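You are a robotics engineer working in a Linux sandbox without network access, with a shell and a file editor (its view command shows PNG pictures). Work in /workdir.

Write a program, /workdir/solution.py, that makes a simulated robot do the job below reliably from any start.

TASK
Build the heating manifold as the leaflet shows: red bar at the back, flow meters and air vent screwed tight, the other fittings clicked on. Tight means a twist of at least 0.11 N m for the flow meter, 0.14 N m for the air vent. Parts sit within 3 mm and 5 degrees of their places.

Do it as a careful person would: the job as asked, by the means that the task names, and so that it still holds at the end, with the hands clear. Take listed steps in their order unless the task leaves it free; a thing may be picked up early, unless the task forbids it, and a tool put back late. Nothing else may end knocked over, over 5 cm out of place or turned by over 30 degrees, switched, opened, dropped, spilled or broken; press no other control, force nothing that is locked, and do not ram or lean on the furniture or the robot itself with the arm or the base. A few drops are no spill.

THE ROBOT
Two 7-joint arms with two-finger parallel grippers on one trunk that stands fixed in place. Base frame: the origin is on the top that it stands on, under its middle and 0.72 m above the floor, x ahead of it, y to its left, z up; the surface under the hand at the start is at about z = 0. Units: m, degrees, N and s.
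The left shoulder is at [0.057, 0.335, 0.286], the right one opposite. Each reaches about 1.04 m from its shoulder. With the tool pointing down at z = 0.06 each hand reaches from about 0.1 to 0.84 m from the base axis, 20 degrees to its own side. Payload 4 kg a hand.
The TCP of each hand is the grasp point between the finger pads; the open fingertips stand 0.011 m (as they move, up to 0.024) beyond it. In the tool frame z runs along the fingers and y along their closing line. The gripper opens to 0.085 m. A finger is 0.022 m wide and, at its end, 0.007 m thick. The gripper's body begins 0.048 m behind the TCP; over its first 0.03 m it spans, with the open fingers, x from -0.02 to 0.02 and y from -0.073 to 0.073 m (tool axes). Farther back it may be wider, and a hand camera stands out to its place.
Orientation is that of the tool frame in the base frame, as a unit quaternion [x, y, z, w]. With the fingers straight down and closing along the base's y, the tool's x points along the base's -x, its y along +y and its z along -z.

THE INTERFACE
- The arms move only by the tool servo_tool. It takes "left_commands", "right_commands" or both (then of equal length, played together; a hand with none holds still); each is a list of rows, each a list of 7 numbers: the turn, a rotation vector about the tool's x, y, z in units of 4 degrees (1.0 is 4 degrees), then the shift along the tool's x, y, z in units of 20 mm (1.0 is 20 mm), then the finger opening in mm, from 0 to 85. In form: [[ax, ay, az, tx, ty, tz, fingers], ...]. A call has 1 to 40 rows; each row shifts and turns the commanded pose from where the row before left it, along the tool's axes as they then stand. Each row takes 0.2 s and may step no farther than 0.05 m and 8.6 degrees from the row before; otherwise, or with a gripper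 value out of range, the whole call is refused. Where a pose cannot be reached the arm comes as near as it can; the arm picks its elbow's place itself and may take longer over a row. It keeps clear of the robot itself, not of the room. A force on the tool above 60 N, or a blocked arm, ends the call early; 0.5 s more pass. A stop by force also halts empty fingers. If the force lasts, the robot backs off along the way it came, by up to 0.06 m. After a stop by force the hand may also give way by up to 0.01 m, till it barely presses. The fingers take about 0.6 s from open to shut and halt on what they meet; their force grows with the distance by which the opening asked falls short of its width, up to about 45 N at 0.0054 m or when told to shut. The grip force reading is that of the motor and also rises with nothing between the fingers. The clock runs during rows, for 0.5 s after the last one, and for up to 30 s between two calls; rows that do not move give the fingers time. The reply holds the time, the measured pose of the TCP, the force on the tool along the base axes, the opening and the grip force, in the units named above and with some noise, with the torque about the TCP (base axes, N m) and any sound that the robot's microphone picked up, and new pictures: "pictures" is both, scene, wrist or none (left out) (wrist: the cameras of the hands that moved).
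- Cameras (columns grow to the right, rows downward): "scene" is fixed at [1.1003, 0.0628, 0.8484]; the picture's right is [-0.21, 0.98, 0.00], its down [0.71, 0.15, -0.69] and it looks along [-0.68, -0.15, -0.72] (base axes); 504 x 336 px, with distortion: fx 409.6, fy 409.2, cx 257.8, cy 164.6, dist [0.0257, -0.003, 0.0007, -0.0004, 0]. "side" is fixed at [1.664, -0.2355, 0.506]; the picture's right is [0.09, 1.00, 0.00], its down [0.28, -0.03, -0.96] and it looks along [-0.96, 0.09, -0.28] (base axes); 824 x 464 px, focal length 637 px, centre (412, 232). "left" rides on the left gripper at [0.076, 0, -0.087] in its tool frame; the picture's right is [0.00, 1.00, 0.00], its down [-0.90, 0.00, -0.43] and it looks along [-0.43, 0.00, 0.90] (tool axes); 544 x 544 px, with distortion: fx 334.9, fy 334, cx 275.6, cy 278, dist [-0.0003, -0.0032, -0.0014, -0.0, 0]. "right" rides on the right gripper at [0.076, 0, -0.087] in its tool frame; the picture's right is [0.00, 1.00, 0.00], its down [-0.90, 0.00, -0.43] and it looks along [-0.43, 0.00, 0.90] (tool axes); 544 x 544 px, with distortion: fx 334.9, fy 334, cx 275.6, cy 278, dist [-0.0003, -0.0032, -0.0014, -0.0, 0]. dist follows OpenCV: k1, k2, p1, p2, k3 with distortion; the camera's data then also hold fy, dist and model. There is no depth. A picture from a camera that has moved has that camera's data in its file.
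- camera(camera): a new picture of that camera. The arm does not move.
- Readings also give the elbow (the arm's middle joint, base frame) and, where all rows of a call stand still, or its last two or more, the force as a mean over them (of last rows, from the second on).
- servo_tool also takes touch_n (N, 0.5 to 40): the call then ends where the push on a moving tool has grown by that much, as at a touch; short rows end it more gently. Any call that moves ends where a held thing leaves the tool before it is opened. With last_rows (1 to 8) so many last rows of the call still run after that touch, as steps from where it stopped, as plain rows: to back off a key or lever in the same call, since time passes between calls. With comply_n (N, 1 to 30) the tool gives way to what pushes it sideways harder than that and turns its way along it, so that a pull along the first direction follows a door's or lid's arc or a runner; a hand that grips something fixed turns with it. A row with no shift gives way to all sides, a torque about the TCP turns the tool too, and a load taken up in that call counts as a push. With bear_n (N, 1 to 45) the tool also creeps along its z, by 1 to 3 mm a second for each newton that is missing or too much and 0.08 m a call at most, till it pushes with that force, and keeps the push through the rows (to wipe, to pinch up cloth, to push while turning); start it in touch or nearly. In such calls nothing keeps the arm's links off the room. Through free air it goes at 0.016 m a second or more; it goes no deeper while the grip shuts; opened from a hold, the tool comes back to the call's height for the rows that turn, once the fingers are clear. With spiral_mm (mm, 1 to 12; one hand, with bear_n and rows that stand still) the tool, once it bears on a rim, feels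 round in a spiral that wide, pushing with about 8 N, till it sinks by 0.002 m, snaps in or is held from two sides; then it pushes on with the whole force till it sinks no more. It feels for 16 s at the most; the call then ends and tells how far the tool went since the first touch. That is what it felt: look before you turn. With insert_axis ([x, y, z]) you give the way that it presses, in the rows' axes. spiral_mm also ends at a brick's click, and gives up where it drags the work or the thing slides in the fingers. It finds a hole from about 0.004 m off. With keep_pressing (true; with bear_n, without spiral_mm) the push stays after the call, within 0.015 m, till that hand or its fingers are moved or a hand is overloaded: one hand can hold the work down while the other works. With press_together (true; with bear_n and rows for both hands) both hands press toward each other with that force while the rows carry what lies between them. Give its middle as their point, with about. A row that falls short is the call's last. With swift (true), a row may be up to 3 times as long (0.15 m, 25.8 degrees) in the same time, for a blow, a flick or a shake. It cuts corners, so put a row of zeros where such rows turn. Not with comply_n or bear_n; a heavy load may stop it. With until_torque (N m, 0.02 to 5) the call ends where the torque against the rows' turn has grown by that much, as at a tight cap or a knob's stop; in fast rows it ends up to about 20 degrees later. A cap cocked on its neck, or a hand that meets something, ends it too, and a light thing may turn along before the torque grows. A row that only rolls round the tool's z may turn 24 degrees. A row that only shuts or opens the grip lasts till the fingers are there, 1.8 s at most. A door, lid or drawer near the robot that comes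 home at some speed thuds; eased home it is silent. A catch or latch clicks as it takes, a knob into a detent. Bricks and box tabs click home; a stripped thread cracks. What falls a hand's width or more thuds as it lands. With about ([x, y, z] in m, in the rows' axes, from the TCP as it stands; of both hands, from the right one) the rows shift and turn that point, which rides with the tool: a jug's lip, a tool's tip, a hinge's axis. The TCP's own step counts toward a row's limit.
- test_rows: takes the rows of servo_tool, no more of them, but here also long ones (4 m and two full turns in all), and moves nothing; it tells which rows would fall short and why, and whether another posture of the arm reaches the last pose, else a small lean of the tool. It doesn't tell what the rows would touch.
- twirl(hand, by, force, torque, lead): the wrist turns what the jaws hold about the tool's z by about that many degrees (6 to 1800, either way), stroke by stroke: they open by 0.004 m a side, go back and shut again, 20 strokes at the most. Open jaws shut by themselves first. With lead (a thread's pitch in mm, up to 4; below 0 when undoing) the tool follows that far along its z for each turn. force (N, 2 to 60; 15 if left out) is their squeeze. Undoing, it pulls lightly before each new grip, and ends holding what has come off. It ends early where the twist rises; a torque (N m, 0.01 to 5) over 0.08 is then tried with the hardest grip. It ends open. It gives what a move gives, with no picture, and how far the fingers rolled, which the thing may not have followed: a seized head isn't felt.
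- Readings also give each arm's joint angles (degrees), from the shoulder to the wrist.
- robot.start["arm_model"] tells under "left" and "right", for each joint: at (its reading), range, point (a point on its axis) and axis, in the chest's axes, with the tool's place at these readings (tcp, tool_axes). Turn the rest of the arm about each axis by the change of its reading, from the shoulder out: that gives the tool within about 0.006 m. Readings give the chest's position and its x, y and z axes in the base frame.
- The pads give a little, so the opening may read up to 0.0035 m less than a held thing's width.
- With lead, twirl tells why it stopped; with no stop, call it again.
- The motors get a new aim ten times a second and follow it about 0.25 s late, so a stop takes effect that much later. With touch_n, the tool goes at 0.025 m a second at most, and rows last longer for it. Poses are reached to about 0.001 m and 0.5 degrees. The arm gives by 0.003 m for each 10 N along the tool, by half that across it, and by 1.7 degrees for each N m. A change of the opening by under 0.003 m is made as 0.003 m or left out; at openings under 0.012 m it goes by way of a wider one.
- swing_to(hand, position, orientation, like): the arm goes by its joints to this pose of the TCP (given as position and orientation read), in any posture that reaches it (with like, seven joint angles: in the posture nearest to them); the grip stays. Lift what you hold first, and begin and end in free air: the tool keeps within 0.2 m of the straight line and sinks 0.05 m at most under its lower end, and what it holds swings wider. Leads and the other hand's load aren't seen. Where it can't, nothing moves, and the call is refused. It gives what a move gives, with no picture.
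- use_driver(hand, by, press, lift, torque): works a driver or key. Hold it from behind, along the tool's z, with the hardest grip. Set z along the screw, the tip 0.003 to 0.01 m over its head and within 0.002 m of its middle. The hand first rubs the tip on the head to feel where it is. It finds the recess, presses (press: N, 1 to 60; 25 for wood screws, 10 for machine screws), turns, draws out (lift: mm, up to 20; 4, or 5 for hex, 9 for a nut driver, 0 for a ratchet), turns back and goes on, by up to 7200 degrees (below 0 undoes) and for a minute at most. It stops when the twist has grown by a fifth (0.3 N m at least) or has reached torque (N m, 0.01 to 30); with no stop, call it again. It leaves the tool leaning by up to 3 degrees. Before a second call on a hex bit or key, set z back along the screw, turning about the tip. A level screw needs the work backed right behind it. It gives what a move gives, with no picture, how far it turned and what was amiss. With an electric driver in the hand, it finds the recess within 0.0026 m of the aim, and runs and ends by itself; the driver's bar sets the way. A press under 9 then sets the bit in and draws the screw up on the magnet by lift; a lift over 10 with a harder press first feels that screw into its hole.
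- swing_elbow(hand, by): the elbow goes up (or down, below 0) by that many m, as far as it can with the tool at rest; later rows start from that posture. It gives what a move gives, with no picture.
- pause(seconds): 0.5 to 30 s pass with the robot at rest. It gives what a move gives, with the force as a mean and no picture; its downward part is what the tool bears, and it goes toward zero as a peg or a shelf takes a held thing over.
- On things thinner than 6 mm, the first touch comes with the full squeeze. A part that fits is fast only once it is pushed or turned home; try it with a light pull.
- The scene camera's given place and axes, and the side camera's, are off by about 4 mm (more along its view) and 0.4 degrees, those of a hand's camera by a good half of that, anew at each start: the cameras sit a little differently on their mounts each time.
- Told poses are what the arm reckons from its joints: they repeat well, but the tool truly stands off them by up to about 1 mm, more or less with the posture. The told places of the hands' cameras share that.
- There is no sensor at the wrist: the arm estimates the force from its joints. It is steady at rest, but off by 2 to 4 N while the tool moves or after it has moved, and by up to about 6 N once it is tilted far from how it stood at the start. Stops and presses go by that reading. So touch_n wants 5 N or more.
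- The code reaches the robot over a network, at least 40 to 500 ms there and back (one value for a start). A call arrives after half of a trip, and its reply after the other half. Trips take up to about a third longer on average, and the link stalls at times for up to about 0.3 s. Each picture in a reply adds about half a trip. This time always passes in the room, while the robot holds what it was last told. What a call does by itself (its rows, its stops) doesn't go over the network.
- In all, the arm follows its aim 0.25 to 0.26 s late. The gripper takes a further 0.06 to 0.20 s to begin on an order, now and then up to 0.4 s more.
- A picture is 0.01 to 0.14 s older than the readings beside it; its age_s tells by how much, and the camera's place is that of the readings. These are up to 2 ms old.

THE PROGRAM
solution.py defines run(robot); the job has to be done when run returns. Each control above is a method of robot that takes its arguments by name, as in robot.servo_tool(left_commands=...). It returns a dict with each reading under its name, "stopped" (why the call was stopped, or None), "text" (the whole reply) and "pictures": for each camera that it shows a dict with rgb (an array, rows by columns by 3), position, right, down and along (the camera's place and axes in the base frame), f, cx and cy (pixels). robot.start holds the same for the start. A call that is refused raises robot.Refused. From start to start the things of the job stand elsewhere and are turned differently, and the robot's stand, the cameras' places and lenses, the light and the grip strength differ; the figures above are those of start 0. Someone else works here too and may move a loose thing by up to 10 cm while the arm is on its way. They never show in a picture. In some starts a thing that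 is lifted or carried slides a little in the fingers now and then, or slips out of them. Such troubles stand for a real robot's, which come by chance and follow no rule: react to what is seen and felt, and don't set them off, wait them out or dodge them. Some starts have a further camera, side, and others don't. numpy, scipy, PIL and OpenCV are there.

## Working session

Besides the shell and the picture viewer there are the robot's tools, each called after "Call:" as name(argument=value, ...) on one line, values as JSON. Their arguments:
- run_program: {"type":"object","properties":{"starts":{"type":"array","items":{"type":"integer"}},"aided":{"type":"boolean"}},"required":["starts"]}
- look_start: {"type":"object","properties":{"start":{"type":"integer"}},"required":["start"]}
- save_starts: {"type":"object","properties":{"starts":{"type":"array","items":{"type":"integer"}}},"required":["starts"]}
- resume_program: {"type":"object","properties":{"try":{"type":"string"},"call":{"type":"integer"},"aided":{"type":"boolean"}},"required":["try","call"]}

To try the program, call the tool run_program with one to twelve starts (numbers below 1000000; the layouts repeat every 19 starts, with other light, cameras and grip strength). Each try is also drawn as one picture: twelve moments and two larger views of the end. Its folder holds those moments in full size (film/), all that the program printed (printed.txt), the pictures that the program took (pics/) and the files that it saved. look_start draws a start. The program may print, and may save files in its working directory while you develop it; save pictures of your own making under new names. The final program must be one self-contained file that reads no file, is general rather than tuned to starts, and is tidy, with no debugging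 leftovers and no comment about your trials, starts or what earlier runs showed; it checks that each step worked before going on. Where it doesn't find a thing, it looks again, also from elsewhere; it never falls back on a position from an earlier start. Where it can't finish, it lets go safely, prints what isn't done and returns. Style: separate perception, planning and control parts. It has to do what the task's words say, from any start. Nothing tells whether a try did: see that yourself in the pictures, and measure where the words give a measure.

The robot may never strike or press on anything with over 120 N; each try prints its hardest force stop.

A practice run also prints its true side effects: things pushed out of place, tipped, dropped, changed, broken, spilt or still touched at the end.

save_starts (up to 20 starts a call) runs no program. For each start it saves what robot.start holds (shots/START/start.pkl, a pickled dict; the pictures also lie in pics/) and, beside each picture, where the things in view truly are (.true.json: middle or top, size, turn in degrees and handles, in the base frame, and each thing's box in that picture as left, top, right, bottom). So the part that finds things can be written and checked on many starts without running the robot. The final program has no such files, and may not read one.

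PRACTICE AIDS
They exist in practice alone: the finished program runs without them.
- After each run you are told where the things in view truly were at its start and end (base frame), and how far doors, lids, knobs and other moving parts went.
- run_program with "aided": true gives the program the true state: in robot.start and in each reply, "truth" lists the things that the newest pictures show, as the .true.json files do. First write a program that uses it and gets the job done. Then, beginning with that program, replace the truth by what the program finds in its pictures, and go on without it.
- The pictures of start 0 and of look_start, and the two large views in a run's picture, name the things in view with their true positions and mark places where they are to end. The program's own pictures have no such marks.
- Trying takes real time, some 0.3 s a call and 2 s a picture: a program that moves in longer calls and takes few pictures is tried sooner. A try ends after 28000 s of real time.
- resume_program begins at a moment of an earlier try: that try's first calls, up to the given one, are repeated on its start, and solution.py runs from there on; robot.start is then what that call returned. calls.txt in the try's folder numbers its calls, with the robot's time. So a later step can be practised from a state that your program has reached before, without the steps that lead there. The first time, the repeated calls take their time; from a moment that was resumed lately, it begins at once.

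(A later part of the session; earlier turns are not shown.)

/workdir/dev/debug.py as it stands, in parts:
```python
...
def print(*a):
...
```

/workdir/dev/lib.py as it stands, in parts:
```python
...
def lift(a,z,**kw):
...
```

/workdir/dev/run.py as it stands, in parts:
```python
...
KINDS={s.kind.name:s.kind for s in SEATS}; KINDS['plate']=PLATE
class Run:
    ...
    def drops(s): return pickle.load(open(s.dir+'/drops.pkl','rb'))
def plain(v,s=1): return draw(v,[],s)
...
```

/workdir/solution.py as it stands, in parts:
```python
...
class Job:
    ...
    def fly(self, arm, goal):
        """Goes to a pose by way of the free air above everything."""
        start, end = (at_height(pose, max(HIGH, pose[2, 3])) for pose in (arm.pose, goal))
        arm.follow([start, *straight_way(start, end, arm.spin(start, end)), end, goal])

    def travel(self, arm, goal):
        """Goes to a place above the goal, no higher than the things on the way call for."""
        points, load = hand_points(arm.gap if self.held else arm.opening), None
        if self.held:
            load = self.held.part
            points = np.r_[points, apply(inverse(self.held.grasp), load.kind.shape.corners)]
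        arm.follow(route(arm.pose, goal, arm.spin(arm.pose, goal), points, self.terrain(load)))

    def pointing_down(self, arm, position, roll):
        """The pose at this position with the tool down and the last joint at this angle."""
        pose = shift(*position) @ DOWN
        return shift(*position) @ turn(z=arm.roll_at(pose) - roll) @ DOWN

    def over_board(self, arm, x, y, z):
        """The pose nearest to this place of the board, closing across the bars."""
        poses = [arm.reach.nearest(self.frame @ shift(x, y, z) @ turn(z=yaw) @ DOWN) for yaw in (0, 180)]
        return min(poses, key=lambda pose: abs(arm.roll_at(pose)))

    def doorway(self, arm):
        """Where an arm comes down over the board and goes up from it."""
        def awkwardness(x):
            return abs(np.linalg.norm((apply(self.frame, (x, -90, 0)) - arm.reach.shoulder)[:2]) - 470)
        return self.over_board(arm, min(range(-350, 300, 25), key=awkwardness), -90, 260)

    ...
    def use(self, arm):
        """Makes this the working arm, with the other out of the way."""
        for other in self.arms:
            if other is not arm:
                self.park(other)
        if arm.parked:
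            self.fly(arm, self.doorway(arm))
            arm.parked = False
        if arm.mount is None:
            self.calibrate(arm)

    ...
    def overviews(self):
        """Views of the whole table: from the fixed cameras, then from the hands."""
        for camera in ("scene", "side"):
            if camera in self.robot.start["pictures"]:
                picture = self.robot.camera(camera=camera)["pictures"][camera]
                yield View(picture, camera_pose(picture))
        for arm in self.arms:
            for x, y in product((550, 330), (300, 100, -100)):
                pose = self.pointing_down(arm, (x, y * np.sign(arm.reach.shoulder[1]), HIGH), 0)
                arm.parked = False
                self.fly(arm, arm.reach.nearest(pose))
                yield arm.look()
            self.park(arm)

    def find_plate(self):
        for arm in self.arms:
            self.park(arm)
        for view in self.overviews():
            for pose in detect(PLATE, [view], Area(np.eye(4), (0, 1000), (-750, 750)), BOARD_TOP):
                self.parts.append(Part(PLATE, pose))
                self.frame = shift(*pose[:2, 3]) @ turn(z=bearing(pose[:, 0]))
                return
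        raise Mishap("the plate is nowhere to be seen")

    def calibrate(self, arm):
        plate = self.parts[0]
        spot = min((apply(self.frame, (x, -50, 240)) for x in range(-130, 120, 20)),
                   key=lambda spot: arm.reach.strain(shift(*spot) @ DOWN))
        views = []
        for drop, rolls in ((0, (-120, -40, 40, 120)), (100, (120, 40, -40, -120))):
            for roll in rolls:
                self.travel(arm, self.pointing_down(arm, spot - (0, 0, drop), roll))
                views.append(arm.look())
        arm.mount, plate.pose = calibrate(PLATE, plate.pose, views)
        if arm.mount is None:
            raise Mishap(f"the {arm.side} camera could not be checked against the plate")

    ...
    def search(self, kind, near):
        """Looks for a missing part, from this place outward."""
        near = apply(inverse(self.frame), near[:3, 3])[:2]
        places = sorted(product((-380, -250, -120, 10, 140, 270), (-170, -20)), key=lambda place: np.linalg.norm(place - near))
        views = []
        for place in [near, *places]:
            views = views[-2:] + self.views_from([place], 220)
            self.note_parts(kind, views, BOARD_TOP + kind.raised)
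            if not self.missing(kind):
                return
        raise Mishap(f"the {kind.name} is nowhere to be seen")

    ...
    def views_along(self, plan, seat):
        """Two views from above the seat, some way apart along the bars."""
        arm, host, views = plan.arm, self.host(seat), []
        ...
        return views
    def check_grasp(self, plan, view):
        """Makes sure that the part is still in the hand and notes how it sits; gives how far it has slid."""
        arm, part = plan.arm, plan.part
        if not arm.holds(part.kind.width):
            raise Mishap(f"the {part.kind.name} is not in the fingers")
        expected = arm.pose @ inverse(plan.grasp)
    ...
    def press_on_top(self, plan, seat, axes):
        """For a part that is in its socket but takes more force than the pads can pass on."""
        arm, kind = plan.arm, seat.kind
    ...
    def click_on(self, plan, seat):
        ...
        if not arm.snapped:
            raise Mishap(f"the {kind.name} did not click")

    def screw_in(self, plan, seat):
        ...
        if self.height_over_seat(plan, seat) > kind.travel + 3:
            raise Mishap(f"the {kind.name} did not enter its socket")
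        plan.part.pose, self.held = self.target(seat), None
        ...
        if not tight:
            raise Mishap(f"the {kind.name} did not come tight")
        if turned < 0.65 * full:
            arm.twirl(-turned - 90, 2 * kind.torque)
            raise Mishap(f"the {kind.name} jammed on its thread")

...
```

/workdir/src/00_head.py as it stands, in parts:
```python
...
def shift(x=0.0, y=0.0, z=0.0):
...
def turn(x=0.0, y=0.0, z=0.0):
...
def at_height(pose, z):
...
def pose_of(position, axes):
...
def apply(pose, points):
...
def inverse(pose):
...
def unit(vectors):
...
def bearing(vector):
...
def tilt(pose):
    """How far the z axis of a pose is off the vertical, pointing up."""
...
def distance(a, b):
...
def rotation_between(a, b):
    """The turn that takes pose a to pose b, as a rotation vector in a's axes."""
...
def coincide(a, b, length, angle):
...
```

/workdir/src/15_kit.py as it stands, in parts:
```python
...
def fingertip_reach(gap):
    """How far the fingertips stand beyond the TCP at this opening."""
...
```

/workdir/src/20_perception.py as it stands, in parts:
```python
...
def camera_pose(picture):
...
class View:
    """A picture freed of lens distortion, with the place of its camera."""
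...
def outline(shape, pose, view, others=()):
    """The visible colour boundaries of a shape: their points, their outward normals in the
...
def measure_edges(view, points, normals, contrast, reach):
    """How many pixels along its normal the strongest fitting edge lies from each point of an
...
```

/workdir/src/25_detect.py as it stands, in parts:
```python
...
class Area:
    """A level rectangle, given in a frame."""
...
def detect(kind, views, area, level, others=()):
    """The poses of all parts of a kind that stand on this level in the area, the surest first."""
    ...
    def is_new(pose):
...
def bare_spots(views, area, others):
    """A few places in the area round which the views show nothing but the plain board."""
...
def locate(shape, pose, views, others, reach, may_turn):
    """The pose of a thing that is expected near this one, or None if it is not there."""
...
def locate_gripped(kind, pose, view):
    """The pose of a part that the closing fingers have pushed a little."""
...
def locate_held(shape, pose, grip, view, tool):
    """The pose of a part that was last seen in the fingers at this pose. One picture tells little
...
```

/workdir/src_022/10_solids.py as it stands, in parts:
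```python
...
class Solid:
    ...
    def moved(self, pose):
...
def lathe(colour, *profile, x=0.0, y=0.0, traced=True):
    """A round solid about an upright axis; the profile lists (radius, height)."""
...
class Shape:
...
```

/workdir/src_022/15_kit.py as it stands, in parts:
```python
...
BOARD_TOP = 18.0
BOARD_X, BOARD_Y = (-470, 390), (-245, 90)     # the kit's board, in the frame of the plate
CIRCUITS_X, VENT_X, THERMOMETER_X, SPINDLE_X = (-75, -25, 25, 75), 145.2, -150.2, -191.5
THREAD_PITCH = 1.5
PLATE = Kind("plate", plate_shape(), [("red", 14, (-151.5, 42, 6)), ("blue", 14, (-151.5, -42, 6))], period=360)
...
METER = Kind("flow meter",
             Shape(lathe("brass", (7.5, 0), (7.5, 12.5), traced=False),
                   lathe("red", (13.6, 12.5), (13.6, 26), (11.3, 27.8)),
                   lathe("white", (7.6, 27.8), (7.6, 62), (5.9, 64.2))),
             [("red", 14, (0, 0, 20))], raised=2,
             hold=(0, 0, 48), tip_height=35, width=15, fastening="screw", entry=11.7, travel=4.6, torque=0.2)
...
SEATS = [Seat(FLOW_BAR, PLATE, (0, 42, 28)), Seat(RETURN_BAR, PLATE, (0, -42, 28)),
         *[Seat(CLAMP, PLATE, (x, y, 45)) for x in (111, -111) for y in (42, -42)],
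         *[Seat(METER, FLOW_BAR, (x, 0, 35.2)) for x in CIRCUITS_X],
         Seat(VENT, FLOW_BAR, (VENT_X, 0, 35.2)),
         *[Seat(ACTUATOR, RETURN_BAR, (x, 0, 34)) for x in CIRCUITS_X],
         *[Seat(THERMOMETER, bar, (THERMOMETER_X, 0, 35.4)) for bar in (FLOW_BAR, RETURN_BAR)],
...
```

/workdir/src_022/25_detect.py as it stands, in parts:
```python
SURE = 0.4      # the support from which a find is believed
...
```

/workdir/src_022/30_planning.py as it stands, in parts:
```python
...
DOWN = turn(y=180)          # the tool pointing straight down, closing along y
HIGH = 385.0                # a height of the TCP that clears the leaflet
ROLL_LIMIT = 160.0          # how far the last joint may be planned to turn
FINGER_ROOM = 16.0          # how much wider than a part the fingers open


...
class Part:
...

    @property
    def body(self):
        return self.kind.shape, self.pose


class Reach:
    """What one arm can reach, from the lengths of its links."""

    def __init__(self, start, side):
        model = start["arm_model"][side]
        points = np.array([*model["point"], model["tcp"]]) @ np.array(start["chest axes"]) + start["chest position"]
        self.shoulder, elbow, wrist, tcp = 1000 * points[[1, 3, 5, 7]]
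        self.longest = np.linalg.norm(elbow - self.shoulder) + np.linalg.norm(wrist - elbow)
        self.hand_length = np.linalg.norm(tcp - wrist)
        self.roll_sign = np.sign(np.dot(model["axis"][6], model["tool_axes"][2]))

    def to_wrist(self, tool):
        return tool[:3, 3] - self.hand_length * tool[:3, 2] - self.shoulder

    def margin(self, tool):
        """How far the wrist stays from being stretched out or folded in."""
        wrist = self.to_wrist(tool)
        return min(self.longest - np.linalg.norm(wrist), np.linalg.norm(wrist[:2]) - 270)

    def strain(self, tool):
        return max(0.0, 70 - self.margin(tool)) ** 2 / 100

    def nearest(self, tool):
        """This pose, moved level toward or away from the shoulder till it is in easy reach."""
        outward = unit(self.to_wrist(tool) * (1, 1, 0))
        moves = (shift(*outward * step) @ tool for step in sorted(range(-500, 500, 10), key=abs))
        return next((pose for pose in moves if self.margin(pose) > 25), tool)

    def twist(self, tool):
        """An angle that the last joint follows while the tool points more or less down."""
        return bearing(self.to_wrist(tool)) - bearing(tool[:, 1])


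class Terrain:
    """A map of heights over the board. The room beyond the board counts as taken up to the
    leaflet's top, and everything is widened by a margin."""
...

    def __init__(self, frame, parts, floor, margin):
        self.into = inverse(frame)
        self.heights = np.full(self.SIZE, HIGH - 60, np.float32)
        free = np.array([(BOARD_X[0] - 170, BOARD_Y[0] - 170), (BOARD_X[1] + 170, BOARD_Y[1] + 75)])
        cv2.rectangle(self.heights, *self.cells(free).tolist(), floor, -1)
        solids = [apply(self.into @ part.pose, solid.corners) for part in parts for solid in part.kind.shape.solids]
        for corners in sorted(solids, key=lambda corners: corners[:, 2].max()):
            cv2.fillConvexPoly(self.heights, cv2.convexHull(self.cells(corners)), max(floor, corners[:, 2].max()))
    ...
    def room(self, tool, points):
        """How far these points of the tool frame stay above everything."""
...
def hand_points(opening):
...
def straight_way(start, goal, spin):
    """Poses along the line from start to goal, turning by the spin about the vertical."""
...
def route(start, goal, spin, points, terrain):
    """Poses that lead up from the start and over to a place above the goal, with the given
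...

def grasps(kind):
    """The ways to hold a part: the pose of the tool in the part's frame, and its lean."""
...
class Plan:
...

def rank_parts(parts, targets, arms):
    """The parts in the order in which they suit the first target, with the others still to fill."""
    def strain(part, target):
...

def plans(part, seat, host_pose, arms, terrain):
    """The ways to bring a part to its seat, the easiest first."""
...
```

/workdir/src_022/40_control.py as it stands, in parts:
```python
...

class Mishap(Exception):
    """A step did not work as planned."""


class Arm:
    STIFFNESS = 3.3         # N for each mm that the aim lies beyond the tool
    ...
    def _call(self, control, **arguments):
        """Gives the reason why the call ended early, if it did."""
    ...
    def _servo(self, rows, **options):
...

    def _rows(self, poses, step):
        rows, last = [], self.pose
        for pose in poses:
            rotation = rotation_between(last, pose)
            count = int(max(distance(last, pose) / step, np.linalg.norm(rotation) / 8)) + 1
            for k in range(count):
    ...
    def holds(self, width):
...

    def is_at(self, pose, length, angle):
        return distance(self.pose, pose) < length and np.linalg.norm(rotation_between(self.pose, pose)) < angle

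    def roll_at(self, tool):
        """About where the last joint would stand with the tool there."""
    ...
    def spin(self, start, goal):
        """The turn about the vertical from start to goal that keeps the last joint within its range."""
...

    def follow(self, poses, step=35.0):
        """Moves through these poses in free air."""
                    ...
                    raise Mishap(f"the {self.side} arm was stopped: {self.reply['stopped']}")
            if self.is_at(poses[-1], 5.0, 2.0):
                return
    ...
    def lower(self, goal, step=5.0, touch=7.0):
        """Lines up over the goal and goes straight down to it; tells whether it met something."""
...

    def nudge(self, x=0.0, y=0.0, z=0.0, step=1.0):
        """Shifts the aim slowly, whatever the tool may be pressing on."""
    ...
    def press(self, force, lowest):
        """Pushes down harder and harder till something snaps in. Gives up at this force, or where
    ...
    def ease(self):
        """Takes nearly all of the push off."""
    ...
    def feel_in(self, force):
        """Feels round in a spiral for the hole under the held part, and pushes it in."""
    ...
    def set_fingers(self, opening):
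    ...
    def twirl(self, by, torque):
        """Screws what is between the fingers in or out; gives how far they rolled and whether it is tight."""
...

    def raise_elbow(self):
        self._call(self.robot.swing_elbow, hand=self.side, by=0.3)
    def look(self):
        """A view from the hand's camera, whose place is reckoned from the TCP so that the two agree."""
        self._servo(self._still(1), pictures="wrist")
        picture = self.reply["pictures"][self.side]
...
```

```bash
cd /workdir && mkdir -p src_new && python - <<'E'
s=open('src/30_planning.py').read()
s=s.replace('''    @property
    def body(self):
        return self.kind.shape, self.pose
''','''    @property
    def body(self):
        return self.kind.shape, self.pose

    @property
    def stands(self):
        return tilt(self.pose) < 10

    @property
    def grip(self):
        return self.kind.grip if self.stands else self.kind.fallen_grip


class Bench:
    """What is known of the parts: where they are, and which are fitted."""

    def __init__(self, plate_pose):
        self.plate = Part(PLATE, plate_pose)
        self.parts = [self.plate]
        self.frame = shift(*plate_pose[:2, 3]) @ turn(z=bearing(plate_pose[:, 0]))
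        self.board = Area(self.frame, BOARD_X, BOARD_Y)
        self.lost_at = plate_pose     # where the last part to go missing was last seen

    def bodies(self, without=()):
        return [part.body for part in self.parts if part not in without]

    def host(self, seat):
        return next(part for part in self.parts if part.kind is seat.host)

    def target(self, seat):
        return self.host(seat).pose @ shift(*seat.place)

    def loose(self, kind):
        return [part for part in self.parts if part.kind is kind and not part.seat]

    def open_seats(self):
        return [seat for seat in SEATS if all(part.seat is not seat for part in self.parts)]

    def missing(self, kind):
        return sum(seat.kind is kind for seat in self.open_seats()) - len(self.loose(kind))

    def manifold(self):
        return [part for part in self.parts if part.seat or part is self.plate]

    def with_fittings(self, host):
        return [host] + [part for part in self.parts
                         if part.seat and part.seat.host is host.kind and part.kind.fastening != "rest"]

    def note(self, kind, fits):
        """Takes the first of these finds for the missing parts of a kind."""
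        for fit in fits:
            if self.missing(kind) and is_new(kind.shape, fit.pose, self.bodies()):
                self.parts.append(Part(kind, fit.pose))

    def forget(self, part):
        self.parts.remove(part)
        self.lost_at = part.pose

    def look_again(self, parts, views, reach, may_turn=False):
        """Locates parts that move as one; tells whether they were seen."""
        into = inverse(parts[0].pose)
        shape = Shape(*[solid.moved(into @ part.pose) for part in parts for solid in part.kind.shape.solids])
        pose = locate(shape, parts[0].pose, views, self.bodies(without=parts), reach, may_turn)
        for part in parts if pose is not None else ():
            part.pose = pose @ into @ part.pose
        return pose is not None

    def look_at_host(self, host, views):
        """Locates the manifold as a whole and then, as a bar has some play on the plate, the host itself."""
        if not (self.look_again(self.manifold(), views, reach=5, may_turn=len(views) > 1)
                or self.look_again(self.manifold(), views, reach=20, may_turn=True)):
            raise Mishap("the manifold is not where it was")
        self.look_again(self.with_fittings(host), views, reach=1)
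''')
s=s.replace('''FINGER_ROOM = 16.0          # how much wider than a part the fingers open
''','''LEAN_LIMIT = 65.0           # how far the tool may be planned to lean
FINGER_ROOM = 16.0          # how much wider than a part the fingers open


class Mishap(Exception):
    """A step did not work as planned."""
''')
s=s.replace('''    def __init__(self, frame, parts, floor, margin):
        self.into = inverse(frame)
''','''    def __init__(self, bench, without, floor, margin):
        self.into = inverse(bench.frame)
''')
s=s.replace('''        solids = [apply(self.into @ part.pose, solid.corners) for part in parts for solid in part.kind.shape.solids]
        for corners in sorted(solids, key''','''        solids = [apply(self.into @ pose, solid.corners)
                  for shape, pose in bench.bodies(without) for solid in shape.solids]
        for corners in sorted([BOARD.corners, *solids], key''')
a=s.index('def grasps(kind)'); b=s.index('def rank_parts'); c=s.index('def plans(')
s=s[:a]+'''def grasp_of(grip, yaw=0, lean=0, deepest=np.inf):
    """The pose of the tool in the frame of a part, with the fingertips at most so far beyond the grip's middle."""
    slant = np.radians(min(abs(lean), 60))
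    depth = min(deepest, (grip.middle[2] - grip.lowest - 10 * np.sin(slant)) / np.cos(slant))
    return shift(*grip.middle) @ turn(z=grip.yaw + yaw) @ DOWN @ turn(y=lean) @ shift(z=depth - fingertip_reach(grip.width))


def grasps(part):
    """The ways to hold a part, each with what it costs to hold it so shallowly."""
    if part.stands:
        ways = product(range(0, 360, 180 if part.kind.period else 45), (0, 12, -12, 20, -20, 28, -28, 36, -36))
        return [(grasp_of(part.grip, yaw, lean), 0) for yaw, lean in ways]
    ways = product((0, 180), range(-180, 180, 6), (11, 8, 5, 2, -1))
    return [(grasp_of(part.grip, yaw, lean, depth), 5 * (11 - depth)) for yaw, lean, depth in ways]


def resting_poses(part, spots):
    """Ways to set a fallen part down on these spots: upright or, if it is on its head, first on its side."""
    hinge = turn(z=part.grip.yaw)[:3, 1]
    for spot, yaw, tip in product(spots, range(0, 360, 30), (0,) if tilt(part.pose) < 112 else (90, -90)):
        pose = turn(z=yaw) @ turn(*tip * hinge)
        yield shift(*spot) @ shift(z=-apply(pose, part.kind.shape.corners)[:, 2].min()) @ pose


@dataclass
class Plan:
    arm: "Arm"
    part: Part
    grasp: np.ndarray       # the tool in the part's frame, as last seen
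    host: Part
    place: np.ndarray       # the part in its host's frame, as it is to end
    cost: float
    tries: int = 0          # how often the part has been brought to its place in this grasp

    def __post_init__(self):
        self.origin, self.grip, self.planned_grasp = self.part.pose, self.part.grip, self.grasp
        self.for_fallen = not self.part.stands

    @property
    def target(self):
        return self.host.pose @ self.place

    @property
    def aim(self):
        """The pose of the tool with the part in its place."""
        return self.target @ self.grasp

    @property
    def held_pose(self):
        return self.arm.pose @ inverse(self.grasp)

    @property
    def height(self):
        """How far the part is above its place: reckoned at the pads, as it may have swung between them."""
        return (apply(self.held_pose, self.grip.middle) - apply(self.target, self.grip.middle))[2]


'''+s[b:c]+'''def effort(arm, tool):
    """How awkward this pose is for the arm; infinite where it cannot get there."""
    above, lean, roll = shift(z=70) @ tool, tilt(tool @ DOWN), abs(arm.roll_at(tool))
    if lean > LEAN_LIMIT or roll > ROLL_LIMIT or arm.reach.margin(above) < 8:
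        return np.inf
    return arm.reach.strain(above) + 2 * lean + max(0.0, lean - 40) ** 2 / 8 + roll / 20


def plans(part, host, places, arms, terrain):
    """The ways to bring a part to one of these places on its host, the easiest first."""
    points = hand_points(part.grip.width + FINGER_ROOM)

    def is_clear(tool):
        return terrain.room(tool, points) > 1 and terrain.room(tool, points[points[:, 2] < -60]) > 12

    options = []
    for arm, (grasp, shallowness) in product(arms, grasps(part)):
        start = effort(arm, part.pose @ grasp) + shallowness + 12 * arm.parked
        for place in places if start < np.inf and is_clear(part.pose @ grasp) else ():
            askew = 40 * abs((place @ grasp)[0, 1]) + 30 * (place[0, 0] < 0.99)
            options.append(Plan(arm, part, grasp, host, place, start + askew + effort(arm, host.pose @ place @ grasp)))
    return (plan for plan in sorted(options, key=lambda plan: plan.cost) if plan.cost < np.inf and is_clear(plan.aim))


'''
open('src_new/30_planning.py','w').write(s)

s=open('src/40_control.py').read()
s=s.replace('''class Mishap(Exception):
    """A step did not work as planned."""


''','')
s=s.replace('''    def _rows(self, poses, step):
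''','''    def _rows(self, poses, step, angle=8.0):
''').replace("np.linalg.norm(rotation) / 8))","np.linalg.norm(rotation) / angle))")
s=s.replace('''    def is_at(self, pose, length, angle):
        return distance(self.pose, pose) < length and np.linalg.norm(rotation_between(self.pose, pose)) < angle

''','').replace("self.is_at(poses[-1], 5.0, 2.0)","coincide(self.pose, poses[-1], 5.0, 2.0)")
s=s.replace('''    def follow(self, poses, step=35.0):''','''    def can_visit(self, stops):
        """Asks the robot whether the joints allow a tour of these poses."""
        poses = [self.pose]
        for stop in stops:
            poses += straight_way(poses[-1], stop, self.spin(poses[-1], stop))[4::4] + [stop]
        try:
            reply = self.robot.test_rows(**{f"{self.side}_commands": self._rows(poses[1:], step=200, angle=45)})
        except self.robot.Refused:
            return False
        return "every row is in reach" in reply["text"]

    def follow(self, poses, step=35.0):''')
s=s.replace('''    def nudge(self,''','''    def lift(self, height):
        """Lifts what the fingers hold; tells whether it came free."""
        return not self._servo(self._rows([shift(z=height) @ self.pose], step=5), touch_n=15)

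    def nudge(self,''')
s=s.replace('''    def raise_elbow(self):''','''    def face_forward(self):
        """Where the first joint stands turned away from the hand, changes to the posture in which it faces it."""
        angles, facing = self.reply[f"{self.side}_joint angles"], -bearing(self.reach.to_wrist(self.pose))
        if abs(angles[0] - facing) > 100:
            self._call(self.robot.swing_to, hand=self.side, position=self.reply[f"{self.side}_position"],
                       orientation=self.reply[f"{self.side}_orientation"], like=[facing, 15, 0, 76, 0, 90, angles[6]])

    def raise_elbow(self):''')
open('src_new/40_control.py','w').write(s.rstrip('\n')+'\n\n\n')
E
cat > src_new/50_job.py <<'E'
# ======================================================================================
# The job
# ======================================================================================

class Job:
    ATTEMPTS = 8

    def __init__(self, robot):
        self.robot = robot
        self.arms = [Arm(robot, side) for side in ("left", "right")]
        self.bench = None
        self.plan = None        # for the part that is being worked on
        self.held = False       # whether that part is in the fingers
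        self.bad_picks = []     # pairs of arm and pose of the tool that did not get hold of a part

    # ---- getting about -------------------------------------------------------------

    def fly(self, arm, goal):
        """Goes to a pose by way of the free air above everything."""
        start, end = (at_height(pose, max(HIGH, pose[2, 3])) for pose in (arm.pose, goal))
        arm.parked = False
        arm.follow([start])
        arm.face_forward()
        arm.follow([*straight_way(start, end, arm.spin(start, end)), goal])

    def travel(self, arm, goal):
        """Goes to a place above the goal, no higher than the things on the way call for."""
        points, load = hand_points(arm.gap if self.held else arm.opening), []
        if self.held:
            load = [self.plan.part]
            points = np.r_[points, apply(inverse(self.plan.grasp), self.plan.part.kind.shape.corners)]
        terrain = Terrain(self.bench, load, floor=BOARD_TOP + METER.shape.height + 2, margin=16)
        arm.follow(route(arm.pose, goal, arm.spin(arm.pose, goal), points, terrain))

    @staticmethod
    def pointing_down(arm, position, roll):
        """The pose at this position with the tool down and the last joint at this angle."""
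        pose = shift(*position) @ DOWN
        return shift(*position) @ turn(z=arm.roll_at(pose) - roll) @ DOWN

    def over_board(self, arm, x, y, z):
        """The pose nearest to this place of the board, closing across the bars."""
        poses = [arm.reach.nearest(self.bench.frame @ shift(x, y, z) @ turn(z=yaw) @ DOWN) for yaw in (0, 180)]
        return min(poses, key=lambda pose: abs(arm.roll_at(pose)))

    def doorway(self, arm):
        """Where an arm comes down over the board and goes up from it."""
        def awkwardness(x):
            return abs(np.linalg.norm((apply(self.bench.frame, (x, -90, 0)) - arm.reach.shoulder)[:2]) - 470)
        return self.over_board(arm, min(range(-350, 300, 25), key=awkwardness), -90, 260)

    def park(self, arm):
        if arm.parked:
            return
        if self.bench:
            self.travel(arm, self.doorway(arm))
        shoulder = arm.reach.shoulder
        position = shoulder[0] + 320, shoulder[1] + 270 * np.sign(shoulder[1]), HIGH
        self.fly(arm, self.pointing_down(arm, position, np.clip(arm.roll, -90, 90)))
        arm.parked = True

    def use(self, arm):
        """Makes this the working arm, with the other out of the way."""
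        for other in self.arms:
            if other is not arm:
                self.park(other)
        if arm.parked:
            self.fly(arm, self.doorway(arm))
        if arm.mount is None:
            self.calibrate(arm)

    # ---- looking -------------------------------------------------------------------

    def overviews(self):
        """Views of the whole table: from the fixed cameras, then from the hands."""
        for camera in ("scene", "side"):
            if camera in self.robot.start["pictures"]:
                picture = self.robot.camera(camera=camera)["pictures"][camera]
                yield View(picture, camera_pose(picture))
        for arm in self.arms:
            for x, y in product((550, 330), (300, 100, -100)):
                pose = self.pointing_down(arm, (x, y * np.sign(arm.reach.shoulder[1]), HIGH), 0)
                self.fly(arm, arm.reach.nearest(pose))
                yield arm.look()
            self.park(arm)

    def find_plate(self):
        for arm in self.arms:
            self.park(arm)
        for view in self.overviews():
            for fit in detect(PLATE, [view], Area(np.eye(4), (0, 1000), (-750, 750)), BOARD_TOP):
                self.bench = Bench(fit.pose)
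                return
        raise Mishap("the plate is nowhere to be seen")

    def calibrate(self, arm):
        spot = min((apply(self.bench.frame, (x, -50, 240)) for x in range(-130, 120, 20)),
                   key=lambda spot: arm.reach.strain(shift(*spot) @ DOWN))
        views = []
        for drop, rolls in ((0, (-120, -40, 40, 120)), (100, (120, 40, -40, -120))):
            for roll in rolls:
                self.travel(arm, self.pointing_down(arm, spot - (0, 0, drop), roll))
                views.append(arm.look())
        arm.mount, self.bench.plate.pose = calibrate(PLATE.shape, self.bench.plate.pose, views)
        if arm.mount is None:
            raise Mishap(f"the {arm.side} camera could not be checked against the plate")

    def views_from(self, places, height):
        """Views from above these places of the board, each by the arm that gets there best."""
        def taker(place):
            pose = self.bench.frame @ shift(*place, height) @ DOWN
            return min(self.arms, key=lambda arm: arm.reach.strain(pose) + 12 * arm.parked)
        views = []
        for arm, place in sorted(zip(map(taker, places), places), key=lambda pair: (pair[0].parked, pair[0].side)):
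            self.use(arm)
            self.travel(arm, self.over_board(arm, *place, height))
            arm.set_fingers(85)
            views.append(arm.look())
        return views

    def views_along(self, plan):
        """Two views from above the seat, some way apart along the bars."""
        arm, views = plan.arm, []
        tool = at_height(plan.target @ plan.planned_grasp, 160)
        arm.set_fingers(85)
        for along in (-90, 70):
            self.travel(arm, arm.reach.nearest(shift(*along * plan.host.pose[:3, 0]) @ tool))
            views.append(arm.look())
        return views

    def survey(self):
        bench, views = self.bench, self.views_from([(x, -75) for x in (-340, -130, 80, 290)], 260)
        for kind in dict.fromkeys(seat.kind for seat in SEATS):
            bench.note(kind, detect(kind, views, bench.board, BOARD_TOP + kind.raised, bench.bodies()))

    def search(self, kind):
        """Looks for missing parts of a kind: round where one was last seen, then all over the board
        and the table beside it. Gives the views that it took."""
        bench, views = self.bench, []
        x, y, _ = apply(inverse(bench.frame), bench.lost_at[:3, 3])
        near = [(np.clip(x, -400, 320) + along, np.clip(y, -190, 30)) for along in (-70, 0, 70)]
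        everywhere = list(product(range(-400, 350, 120), (-170, 0)))
        area = Area(bench.frame, np.add(BOARD_X, (-120, 120)), np.add(BOARD_Y, (-60, 80)))
        for places, least in ((near, 0.58), (everywhere, SURE)):
            views += self.views_from(places, 230)
            bench.note(kind, [fit for fit in detect_astray(kind, views, area, bench.bodies()) if fit.support >= least])
            if not bench.missing(kind):
                return views
        raise Mishap(f"the {kind.name} is nowhere to be seen")

    def look_at_part(self, plan, reach):
        may_turn = plan.part.kind.period or plan.for_fallen
        if not self.bench.look_again([plan.part], [plan.arm.look()], reach, may_turn):
            raise Mishap(f"the {plan.part.kind.name} is not where it was")

    @staticmethod
    def check_grasp(plan, view):
        """Makes sure that the part is still in the hand and notes how it sits; gives how far it has slid."""
        arm, part, expected = plan.arm, plan.part, plan.held_pose
        if not arm.holds(plan.grip.width):
            raise Mishap(f"the {part.kind.name} is not in the fingers")
        part.pose = locate_held(part.kind.shape, expected, plan.grip, view, arm.pose)
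        plan.grasp = inverse(part.pose) @ arm.pose
        return distance(expected, part.pose)

    # ---- handling a part -----------------------------------------------------------

    def choose(self, parts, host, places):
        """The easiest plan that brings one of these parts to one of these places and has not failed before."""
        for part in parts:
            terrain = Terrain(self.bench, [part], floor=0, margin=2)
            untried = (plan for plan in plans(part, host, places, self.arms, terrain) if not any(
                arm is plan.arm and coincide(tool, part.pose @ plan.grasp, 6, 10) for arm, tool in self.bad_picks))
            for plan in islice(untried, 100):
                if part.stands or self.joints_allow(plan):
                    return plan
        self.bad_picks.clear()
        raise Mishap(f"the {parts[0].kind.name} cannot be reached")

    def joints_allow(self, plan):
        start, up = plan.part.pose @ plan.grasp, shift(z=110)
        if not plan.arm.can_visit([up @ start, start]):
            self.bad_picks.append((plan.arm, start))
            return False
        return plan.arm.can_visit([up @ start, start, up @ start, up @ plan.aim, plan.aim])

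    def pick(self, plan):
        arm, part, name = plan.arm, plan.part, plan.part.kind.name
        self.use(arm)
        self.plan = plan
        self.bad_picks.append((arm, part.pose @ plan.grasp))
        arm.set_fingers(plan.grip.width + FINGER_ROOM)
        self.travel(arm, part.pose @ plan.grasp)
        self.look_at_part(plan, reach=12)
        if arm.lower(part.pose @ plan.grasp):
            if distance(arm.pose, part.pose @ plan.grasp) > 6:
                raise Mishap(f"the fingers met something beside the {name}")
            arm.nudge(z=1.5 + max(arm.load, 0) / arm.STIFFNESS)
        else:
            self.look_at_part(plan, reach=4)
            error = (part.pose @ plan.grasp - arm.pose)[:3, 3]
            if np.linalg.norm(error) > 0.8:
                arm.nudge(*error)
        arm.set_fingers(0)
        if not arm.holds(plan.grip.width):
            raise Mishap(f"the fingers missed the {name}")
        plan.origin = part.pose = locate_gripped(part.kind, part.pose, arm.look())
        plan.grasp = inverse(part.pose) @ arm.pose
        if not arm.lift(15) and arm.holds(plan.grip.width):
            arm.lower(plan.origin @ plan.grasp)
            raise Mishap(f"the {name} does not come free")
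        self.bad_picks.pop()
        self.held = True
        if not arm.holds(plan.grip.width):
            raise Mishap(f"the {name} has slipped out of the fingers")

    def carry(self, plan, show_host=False):
        """Brings the held part to just above its place. To show the host, it first stops short of it."""
        arm = plan.arm
        plan.tries += 1
        self.travel(arm, shift(*-40 * show_host * unit(plan.aim[:3, 0] * (1, 1, 0))) @ plan.aim)
        view = arm.look()
        self.check_grasp(plan, view)
        if show_host:
            self.bench.look_at_host(plan.host, [view])
        self.travel(arm, plan.aim)
        for _ in range(4):
            if arm.lower(shift(z=plan.part.kind.entry + 6) @ plan.aim):
                raise Mishap(f"the {plan.part.kind.name} met something above its place")
            if self.check_grasp(plan, arm.look()) < 1:
                return

    @staticmethod
    def insert(plan, touch):
        """Lowers the held part till it bears; gives how far it then stands above its place."""
        plan.arm.lower(shift(z=-4) @ plan.aim, step=2, touch=touch)
        return plan.height

    def let_go(self, plan):
        plan.arm.ease()
        if self.held:
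            plan.part.pose, self.held = plan.held_pose, False
            plan.arm.set_fingers(plan.grip.width + 12)

    def put_down(self, plan):
        """Leaves the held part loose at its place, where it then has to be found anew."""
        self.carry(plan)
        self.insert(plan, touch=7)
        self.let_go(plan)
        self.back_off()

    def put_back(self, plan):
        """Leaves the held part where it came from or, if the arm cannot get there, where it is."""
        plan.host, plan.place = self.bench.plate, inverse(self.bench.plate.pose) @ plan.origin
        try:
            self.put_down(plan)
        except Mishap:
            plan.arm.lower(at_height(plan.arm.pose, fingertip_reach(0)))
            self.let_go(plan)
            self.back_off()

    def stand_up(self, part, seat, views):
        """Takes a fallen part with the hand leaning one way and sets it down with it leaning the other:
        a bar in its saddles, any other part on a bare spot of the board."""
        bench, places = self.bench, [shift(*seat.place)]
        if part.kind.fastening != "rest":
            spots = bare_spots(views, bench.board, bench.bodies())
            places = [inverse(bench.plate.pose) @ pose for pose in resting_poses(part, spots)]
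        self.pick(self.choose([part], bench.plate, places))
        self.put_down(self.plan)

    def back_off(self):
        """Lifts the hand clear. A part that was being worked on and is not in the fingers has to be found anew."""
        plan = self.plan
        if self.held:
            plan.part.pose, self.held = plan.held_pose, plan.arm.holds(plan.grip.width)
        if plan and not self.held:
            self.bench.forget(plan.part)
            self.plan = None
        for arm in self.arms:
            if arm.pose[2, 3] < 200:
                arm.ease()
                if not self.held:
                    arm.set_fingers(min(85, arm.gap + 12))
                arm.follow([shift(z=40) @ arm.pose], step=10)
            if not arm.parked:
                arm.raise_elbow()

    # ---- fastening a part ----------------------------------------------------------

    def lay_in(self, plan):
        if self.insert(plan, touch=9) > 3.5:
            plan.arm.feel_in(15)
        if plan.height > 3.5:
            raise Mishap(f"the {plan.part.kind.name} did not go down into its saddles")

    def press_in_fingers(self, plan):
        plan.arm.press(46, lowest=plan.arm.pose[2, 3] - plan.height - 3)
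        if not plan.arm.snapped:
            self.check_grasp(plan, plan.arm.look())

    def press_on_top(self, plan):
        """For a part that is in its socket but takes more force than the pads can pass on."""
        arm, kind = plan.arm, plan.part.kind
        top = apply(plan.target, (0, 0, kind.shape.height + plan.height))
        tool = pose_of(top, (plan.target @ plan.planned_grasp)[:3, :3]) @ shift(z=-fingertip_reach(0))
        self.let_go(plan)
        arm.follow([at_height(arm.pose, tool[2, 3] + 10), shift(z=10) @ tool])
        arm.set_fingers(0)
        arm.lower(shift(z=-12) @ tool, step=2)
        arm.press(54, lowest=arm.pose[2, 3] - kind.entry)

    def click_on(self, plan):
        arm, kind = plan.arm, plan.part.kind
        in_socket = min(kind.travel + 3, kind.entry - 3)
        arm.snapped = False
        if self.insert(plan, touch=7) < kind.travel + 4:
            self.press_in_fingers(plan)
        if not arm.snapped and plan.height > in_socket:
            arm.feel_in(20)
            self.press_in_fingers(plan)
        if not arm.snapped and plan.height <= in_socket:
            self.press_on_top(plan)
        if not arm.snapped:
            raise Mishap(f"the {kind.name} did not click")

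    def square_up(self, plan):
        """Where the tool leans on a part that stands in its socket, opens it and sets it along the part."""
        arm = plan.arm
        if tilt(arm.pose @ DOWN) > 2.5:
            yaw = bearing((inverse(plan.target) @ arm.pose)[:, 1]) - 90
            upright = shift(z=plan.height) @ plan.target @ grasp_of(plan.grip, yaw)
            self.let_go(plan)
            arm.follow([upright], step=5)

    def screw_in(self, plan):
        arm, kind = plan.arm, plan.part.kind
        if self.insert(plan, touch=6) > kind.travel + 3:
            arm.feel_in(10)
        if plan.height > kind.travel + 3:
            raise Mishap(f"the {kind.name} did not enter its socket")
        self.square_up(plan)
        plan.part.pose, self.held = plan.target, False
        full, turned, tight = 360 * kind.travel / THREAD_PITCH, 0.0, False
        for _ in range(4):
            if not tight:
                rolled, tight = arm.twirl(1500, kind.torque)
                turned += abs(rolled)
        if not tight:
            raise Mishap(f"the {kind.name} did not come tight")
        if turned < 0.65 * full:
            arm.twirl(-turned - 90, 2 * kind.torque)
            raise Mishap(f"the {kind.name} jammed on its thread")

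    def sits_in_place(self, plan, views):
        part, rests = plan.part, plan.part.kind.fastening == "rest"
        self.bench.look_at_host(plan.host, views)
        part.pose = plan.target
        if not (self.bench.look_again([part], views, reach=4, may_turn=rests)
                and coincide(part.pose, plan.target, 2.8, 2.0)):
            return False
        part.pose = part.pose if rests else plan.target
        return True

    def inspect(self, plan):
        arm, part, fastening = plan.arm, plan.part, plan.part.kind.fastening
        part.pose = plan.target
        self.travel(arm, shift(z=30) @ plan.target @ plan.planned_grasp)
        arm.set_fingers(plan.grip.width + 12)
        if fastening == "screw":
            arm.raise_elbow()
        seen = fastening != "rest" and self.sits_in_place(plan, [arm.look()])
        if not (seen or self.sits_in_place(plan, self.views_along(plan))):
            raise Mishap(f"the {part.kind.name} does not sit in its place")

    # ---- the steps of the leaflet --------------------------------------------------

    def gather(self, seat):
        """Sees to it that all loose parts of the seat's kind are found and stand upright."""
        kind = seat.kind
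        for part in self.bench.loose(kind):
            if not part.stands:
                self.bench.forget(part)
        for _ in range(4):
            views = self.search(kind) if self.bench.missing(kind) else []
            fallen = [part for part in self.bench.loose(kind) if not part.stands]
            if not fallen:
                return
            self.stand_up(fallen[0], seat, views)
        raise Mishap(f"the {kind.name} keeps falling over")

    def fetch(self, seat):
        bench, kind = self.bench, seat.kind
        self.gather(seat)
        targets = [bench.target(other) for other in bench.open_seats() if other.kind is kind]
        places = [shift(*seat.place) @ turn(z=yaw) for yaw in range(0, 360, kind.period or 45)]
        plan = self.choose(rank_parts(bench.loose(kind), targets, self.arms), bench.host(seat), places)
        if kind.fastening == "rest":
            self.use(plan.arm)
            bench.look_at_host(plan.host, self.views_along(plan))
        self.pick(plan)

    def fit(self, seat):
        fastening = seat.kind.fastening
        if self.held and (self.plan.for_fallen or self.plan.tries >= 2):
            self.put_back(self.plan)
        if not self.held:
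            self.fetch(seat)
        plan = self.plan
        self.carry(plan, show_host=fastening != "rest")
        {"rest": self.lay_in, "click": self.click_on, "screw": self.screw_in}[fastening](plan)
        self.let_go(plan)
        self.inspect(plan)
        plan.part.seat, self.plan = seat, None

    def persist(self, step, *arguments):
        """Takes a step, and again after backing off where it goes wrong."""
        for attempt in range(self.ATTEMPTS):
            try:
                if attempt:
                    self.back_off()
                return step(*arguments)
            except Mishap as mishap:
                print(f"Trouble: {mishap}.")
        raise Mishap(f"{self.ATTEMPTS} attempts at one step have failed")

    def build(self):
        self.persist(self.find_plate)
        self.persist(self.survey)
        for seat in SEATS:
            self.persist(self.fit, seat)

    def withdraw(self):
        """Leaves nothing in the fingers, and the hands clear."""
        if self.held:
            self.put_back(self.plan)
        for arm in self.arms:
            self.park(arm)


def run(robot):
    job = Job(robot)
    try:
        job.build()
    except Mishap as mishap:
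        print(f"Stopped: {mishap}.")
        for seat in job.bench.open_seats() if job.bench else SEATS:
            print(f"Not fitted: the {seat}.")
    try:
        job.persist(job.withdraw)
    except Mishap:
        print("The hands could not be taken clear.")
E
cat /tmp/bash_jobs.1000/1a53e33363d8/stdout
```

```text
(no output)
```

```bash
cat /tmp/bash_jobs.1000/1a53e33363d8/stdout /tmp/bash_jobs.1000/1a53e33363d8/stderr
```

```text
mean time 21.920632459021903
mean time 22.211012043451007
('air vent', 'false') 5 16,8,0:0.00,0.68/190t0z19 0,8,0:0.00,0.64/176t0z20 2,7,0:0.00,0.62/169t0z32 4,7,0:0.00,0.59/159t88z31 4,7,2:0.00,0.46/13t90z28
('bar clamp', 'false') 26 16,2,0:0.00,0.83/408t11z16(t0d3) 16,2,1:0.00,0.75/360t7z17(t0d1) 2,3,2:0.00,0.71/99t52z-1 2,2,3:0.00,0.63/89t45z-0 2,2,1:0.00,0.58/112t143z21 4,2,1:0.00,0.56/99t46z2 4,2,3:0.00,0.55/39t12z3 0,2,2:0.00,0.55/87t49z14 16,1,3:0.00,0.54/36t11z9 2,1,1:0.00,0.53/90t53z5 0,0,0:0.00,0.52/130t5z20 0,0,1:0.00,0.51/122t25z23
('bar clamp', 'missed') 8 4,2:t90z27 4,0:t90z48 2,3:t0z31 2,2:t0z31 2,0:t0z31 16,2:t0z31 16,0:t0z31 0,0:t0z37
('bar clamp', 'true') 16 0.79/257 0.82/402 0.83/400 0.83/406 0.83/396 0.88/228 0.88/294 0.89/439 0.92/451 0.92/446 0.92/447 0.93/283
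('blue valve handle', 'false') 3 16,16,0:0.00,0.86/177t12z42 4,15,0:0.00,0.78/159t0z18 2,15,0:0.00,0.77/173t91z18
('dial thermometer', 'false') 19 0,13,0:0.00,0.72/249t38z32 0,14,0:0.00,0.72/260t37z31 16,13,3:0.00,0.61/28t43z40 0,13,1:0.00,0.60/54t52z44 0,14,3:0.00,0.58/21t8z35 2,12,1:0.00,0.57/49t54z44 2,12,0:0.00,0.56/204t0z21 2,13,0:0.00,0.56/29t42z41 2,13,1:0.00,0.53/30t41z40 4,13,2:0.00,0.51/32t40z42 16,13,4:0.00,0.51/29t37z42 4,12,3:0.00,0.48/27t50z39
('dial thermometer', 'missed') 2 4,13:t36z30 2,13:t0z31
('dial thermometer', 'true') 2 0.61/220 0.61/222
('flow bar', 'true') 5 0.60/712 0.63/947 0.64/908 0.71/965 0.73/1021
('flow meter', 'false') 5 16,5,2:0.00,0.56/50t95z39 4,3,1:0.00,0.48/15t30z21 0,4,1:0.00,0.45/56t91z61 0,5,2:0.00,0.45/34t86z58 4,5,2:0.00,0.44/55t177z27
('flow meter', 'missed') 1 4,5:t0z104
('flow meter', 'true') 34 0.70/73 0.70/129 0.70/184 0.71/203 0.72/113 0.73/185 0.75/122 0.79/241 0.80/204 0.80/188 0.81/244 0.81/234
('red valve handle', 'false') 1 2,14,1:0.00,0.46/29t140z28
('red valve handle', 'true') 4 0.71/152 0.74/166 0.82/167 0.83/175
('return bar', 'false') 3 b0,1,0:0.00,0.51/378t45z25 b5,1,0:0.00,0.45/425t56z26 b6,0,1:0.00,0.41/275t16z10
('return bar', 'missed') 3 5,1:t90z-701 16,0:t68z60 0,1:t135z53
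('return bar', 'true') 2 0.77/707 0.78/730
('valve actuator', 'false') 17 16,10,0:0.00,0.63/42t167z5 16,10,1:0.00,0.56/41t47z-1 0,11,4:0.00,0.55/19t76z11 0,11,3:0.00,0.55/20t59z26 2,8,1:0.00,0.50/48t118z28 2,10,2:0.00,0.48/47t62z24 2,9,1:0.00,0.46/44t101z-2 4,8,0:0.00,0.46/66t133z-2 16,12,2:0.00,0.45/33t51z6 16,10,2:0.00,0.45/23t120z24 2,11,1:0.00,0.44/47t60z26 0,10,0:0.00,0.43/28t162z22
('valve actuator', 'missed') 12 4,8:t0z44 2,9:t0z44 2,11:t0z44 2,10:t90z38 16,9:t0z44 16,12:t0z44 16,12:t0z44 16,11:t47z86 16,10:t0z44 0,12:t0z44 0,11:t0z44 0,10:t170z51
('valve actuator', 'true') 13 0.78/142 0.81/200 0.82/242 0.83/276 0.83/195 0.85/211 0.87/308 0.88/209 0.89/328 0.89/160 0.93/356 0.93/363
```

```bash
cd /workdir && cat > dev/fall6.py <<'E'
exec(open('/workdir/dev/run.py').read())
res=pickle.load(open('/workdir/v/keep.pkl','rb'))
S=[]
for rn,k in [('0',0),('4',0),('4',1),('1',0),('3',0),('5',0),('6',0)]:
    rn='024_start'+rn; R=Run(rn); d=R.drops()[k]; kind=KINDS[d['kind']]
    S.append((kind,res[rn,k][0][0][0],[R.view(d['first']+i) for i in range(3)]))
for L in (13,14,15,16):
  out=[]
  for r in (9,9.5,10,10.5,11):
    sh=Shape(*[lathe("brass",(r,-L),(r,0),x=x) for x in CIRCUITS_X]); e=0
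    for kind,p,views in S:
        occ=Shape(*[s for s in kind.shape.solids if s.centre[2]>0])
        for v in views:
            pts,n,c=outline(sh,p,v,[(occ,p)])
            if len(pts): o,cl=measure_edges(v,pts,n,c,3); e+=(cl*np.exp(-np.nan_to_num(o,nan=9)**2/0.7)).sum()
    out.append(round(e))
  print(L,out)
ims=[]
for rn,k in [('0',1),('16',0),('4',1)]:
    R=Run('024_start'+rn); d=R.drops()[k]; ims.append(np.hstack([cv2.resize(plain(R.view(d['first']+i)),(400,400)) for i in range(3)]))
cv2.imwrite('/workdir/v/a.png',np.vstack(ims[:2]))
E
python dev/fall6.py
```

```text
13 [115, 276, 473, 554, 490]
14 [429, 717, 876, 745, 486]
15 [718, 725, 586, 364, 172]
16 [399, 360, 322, 227, 105]
```

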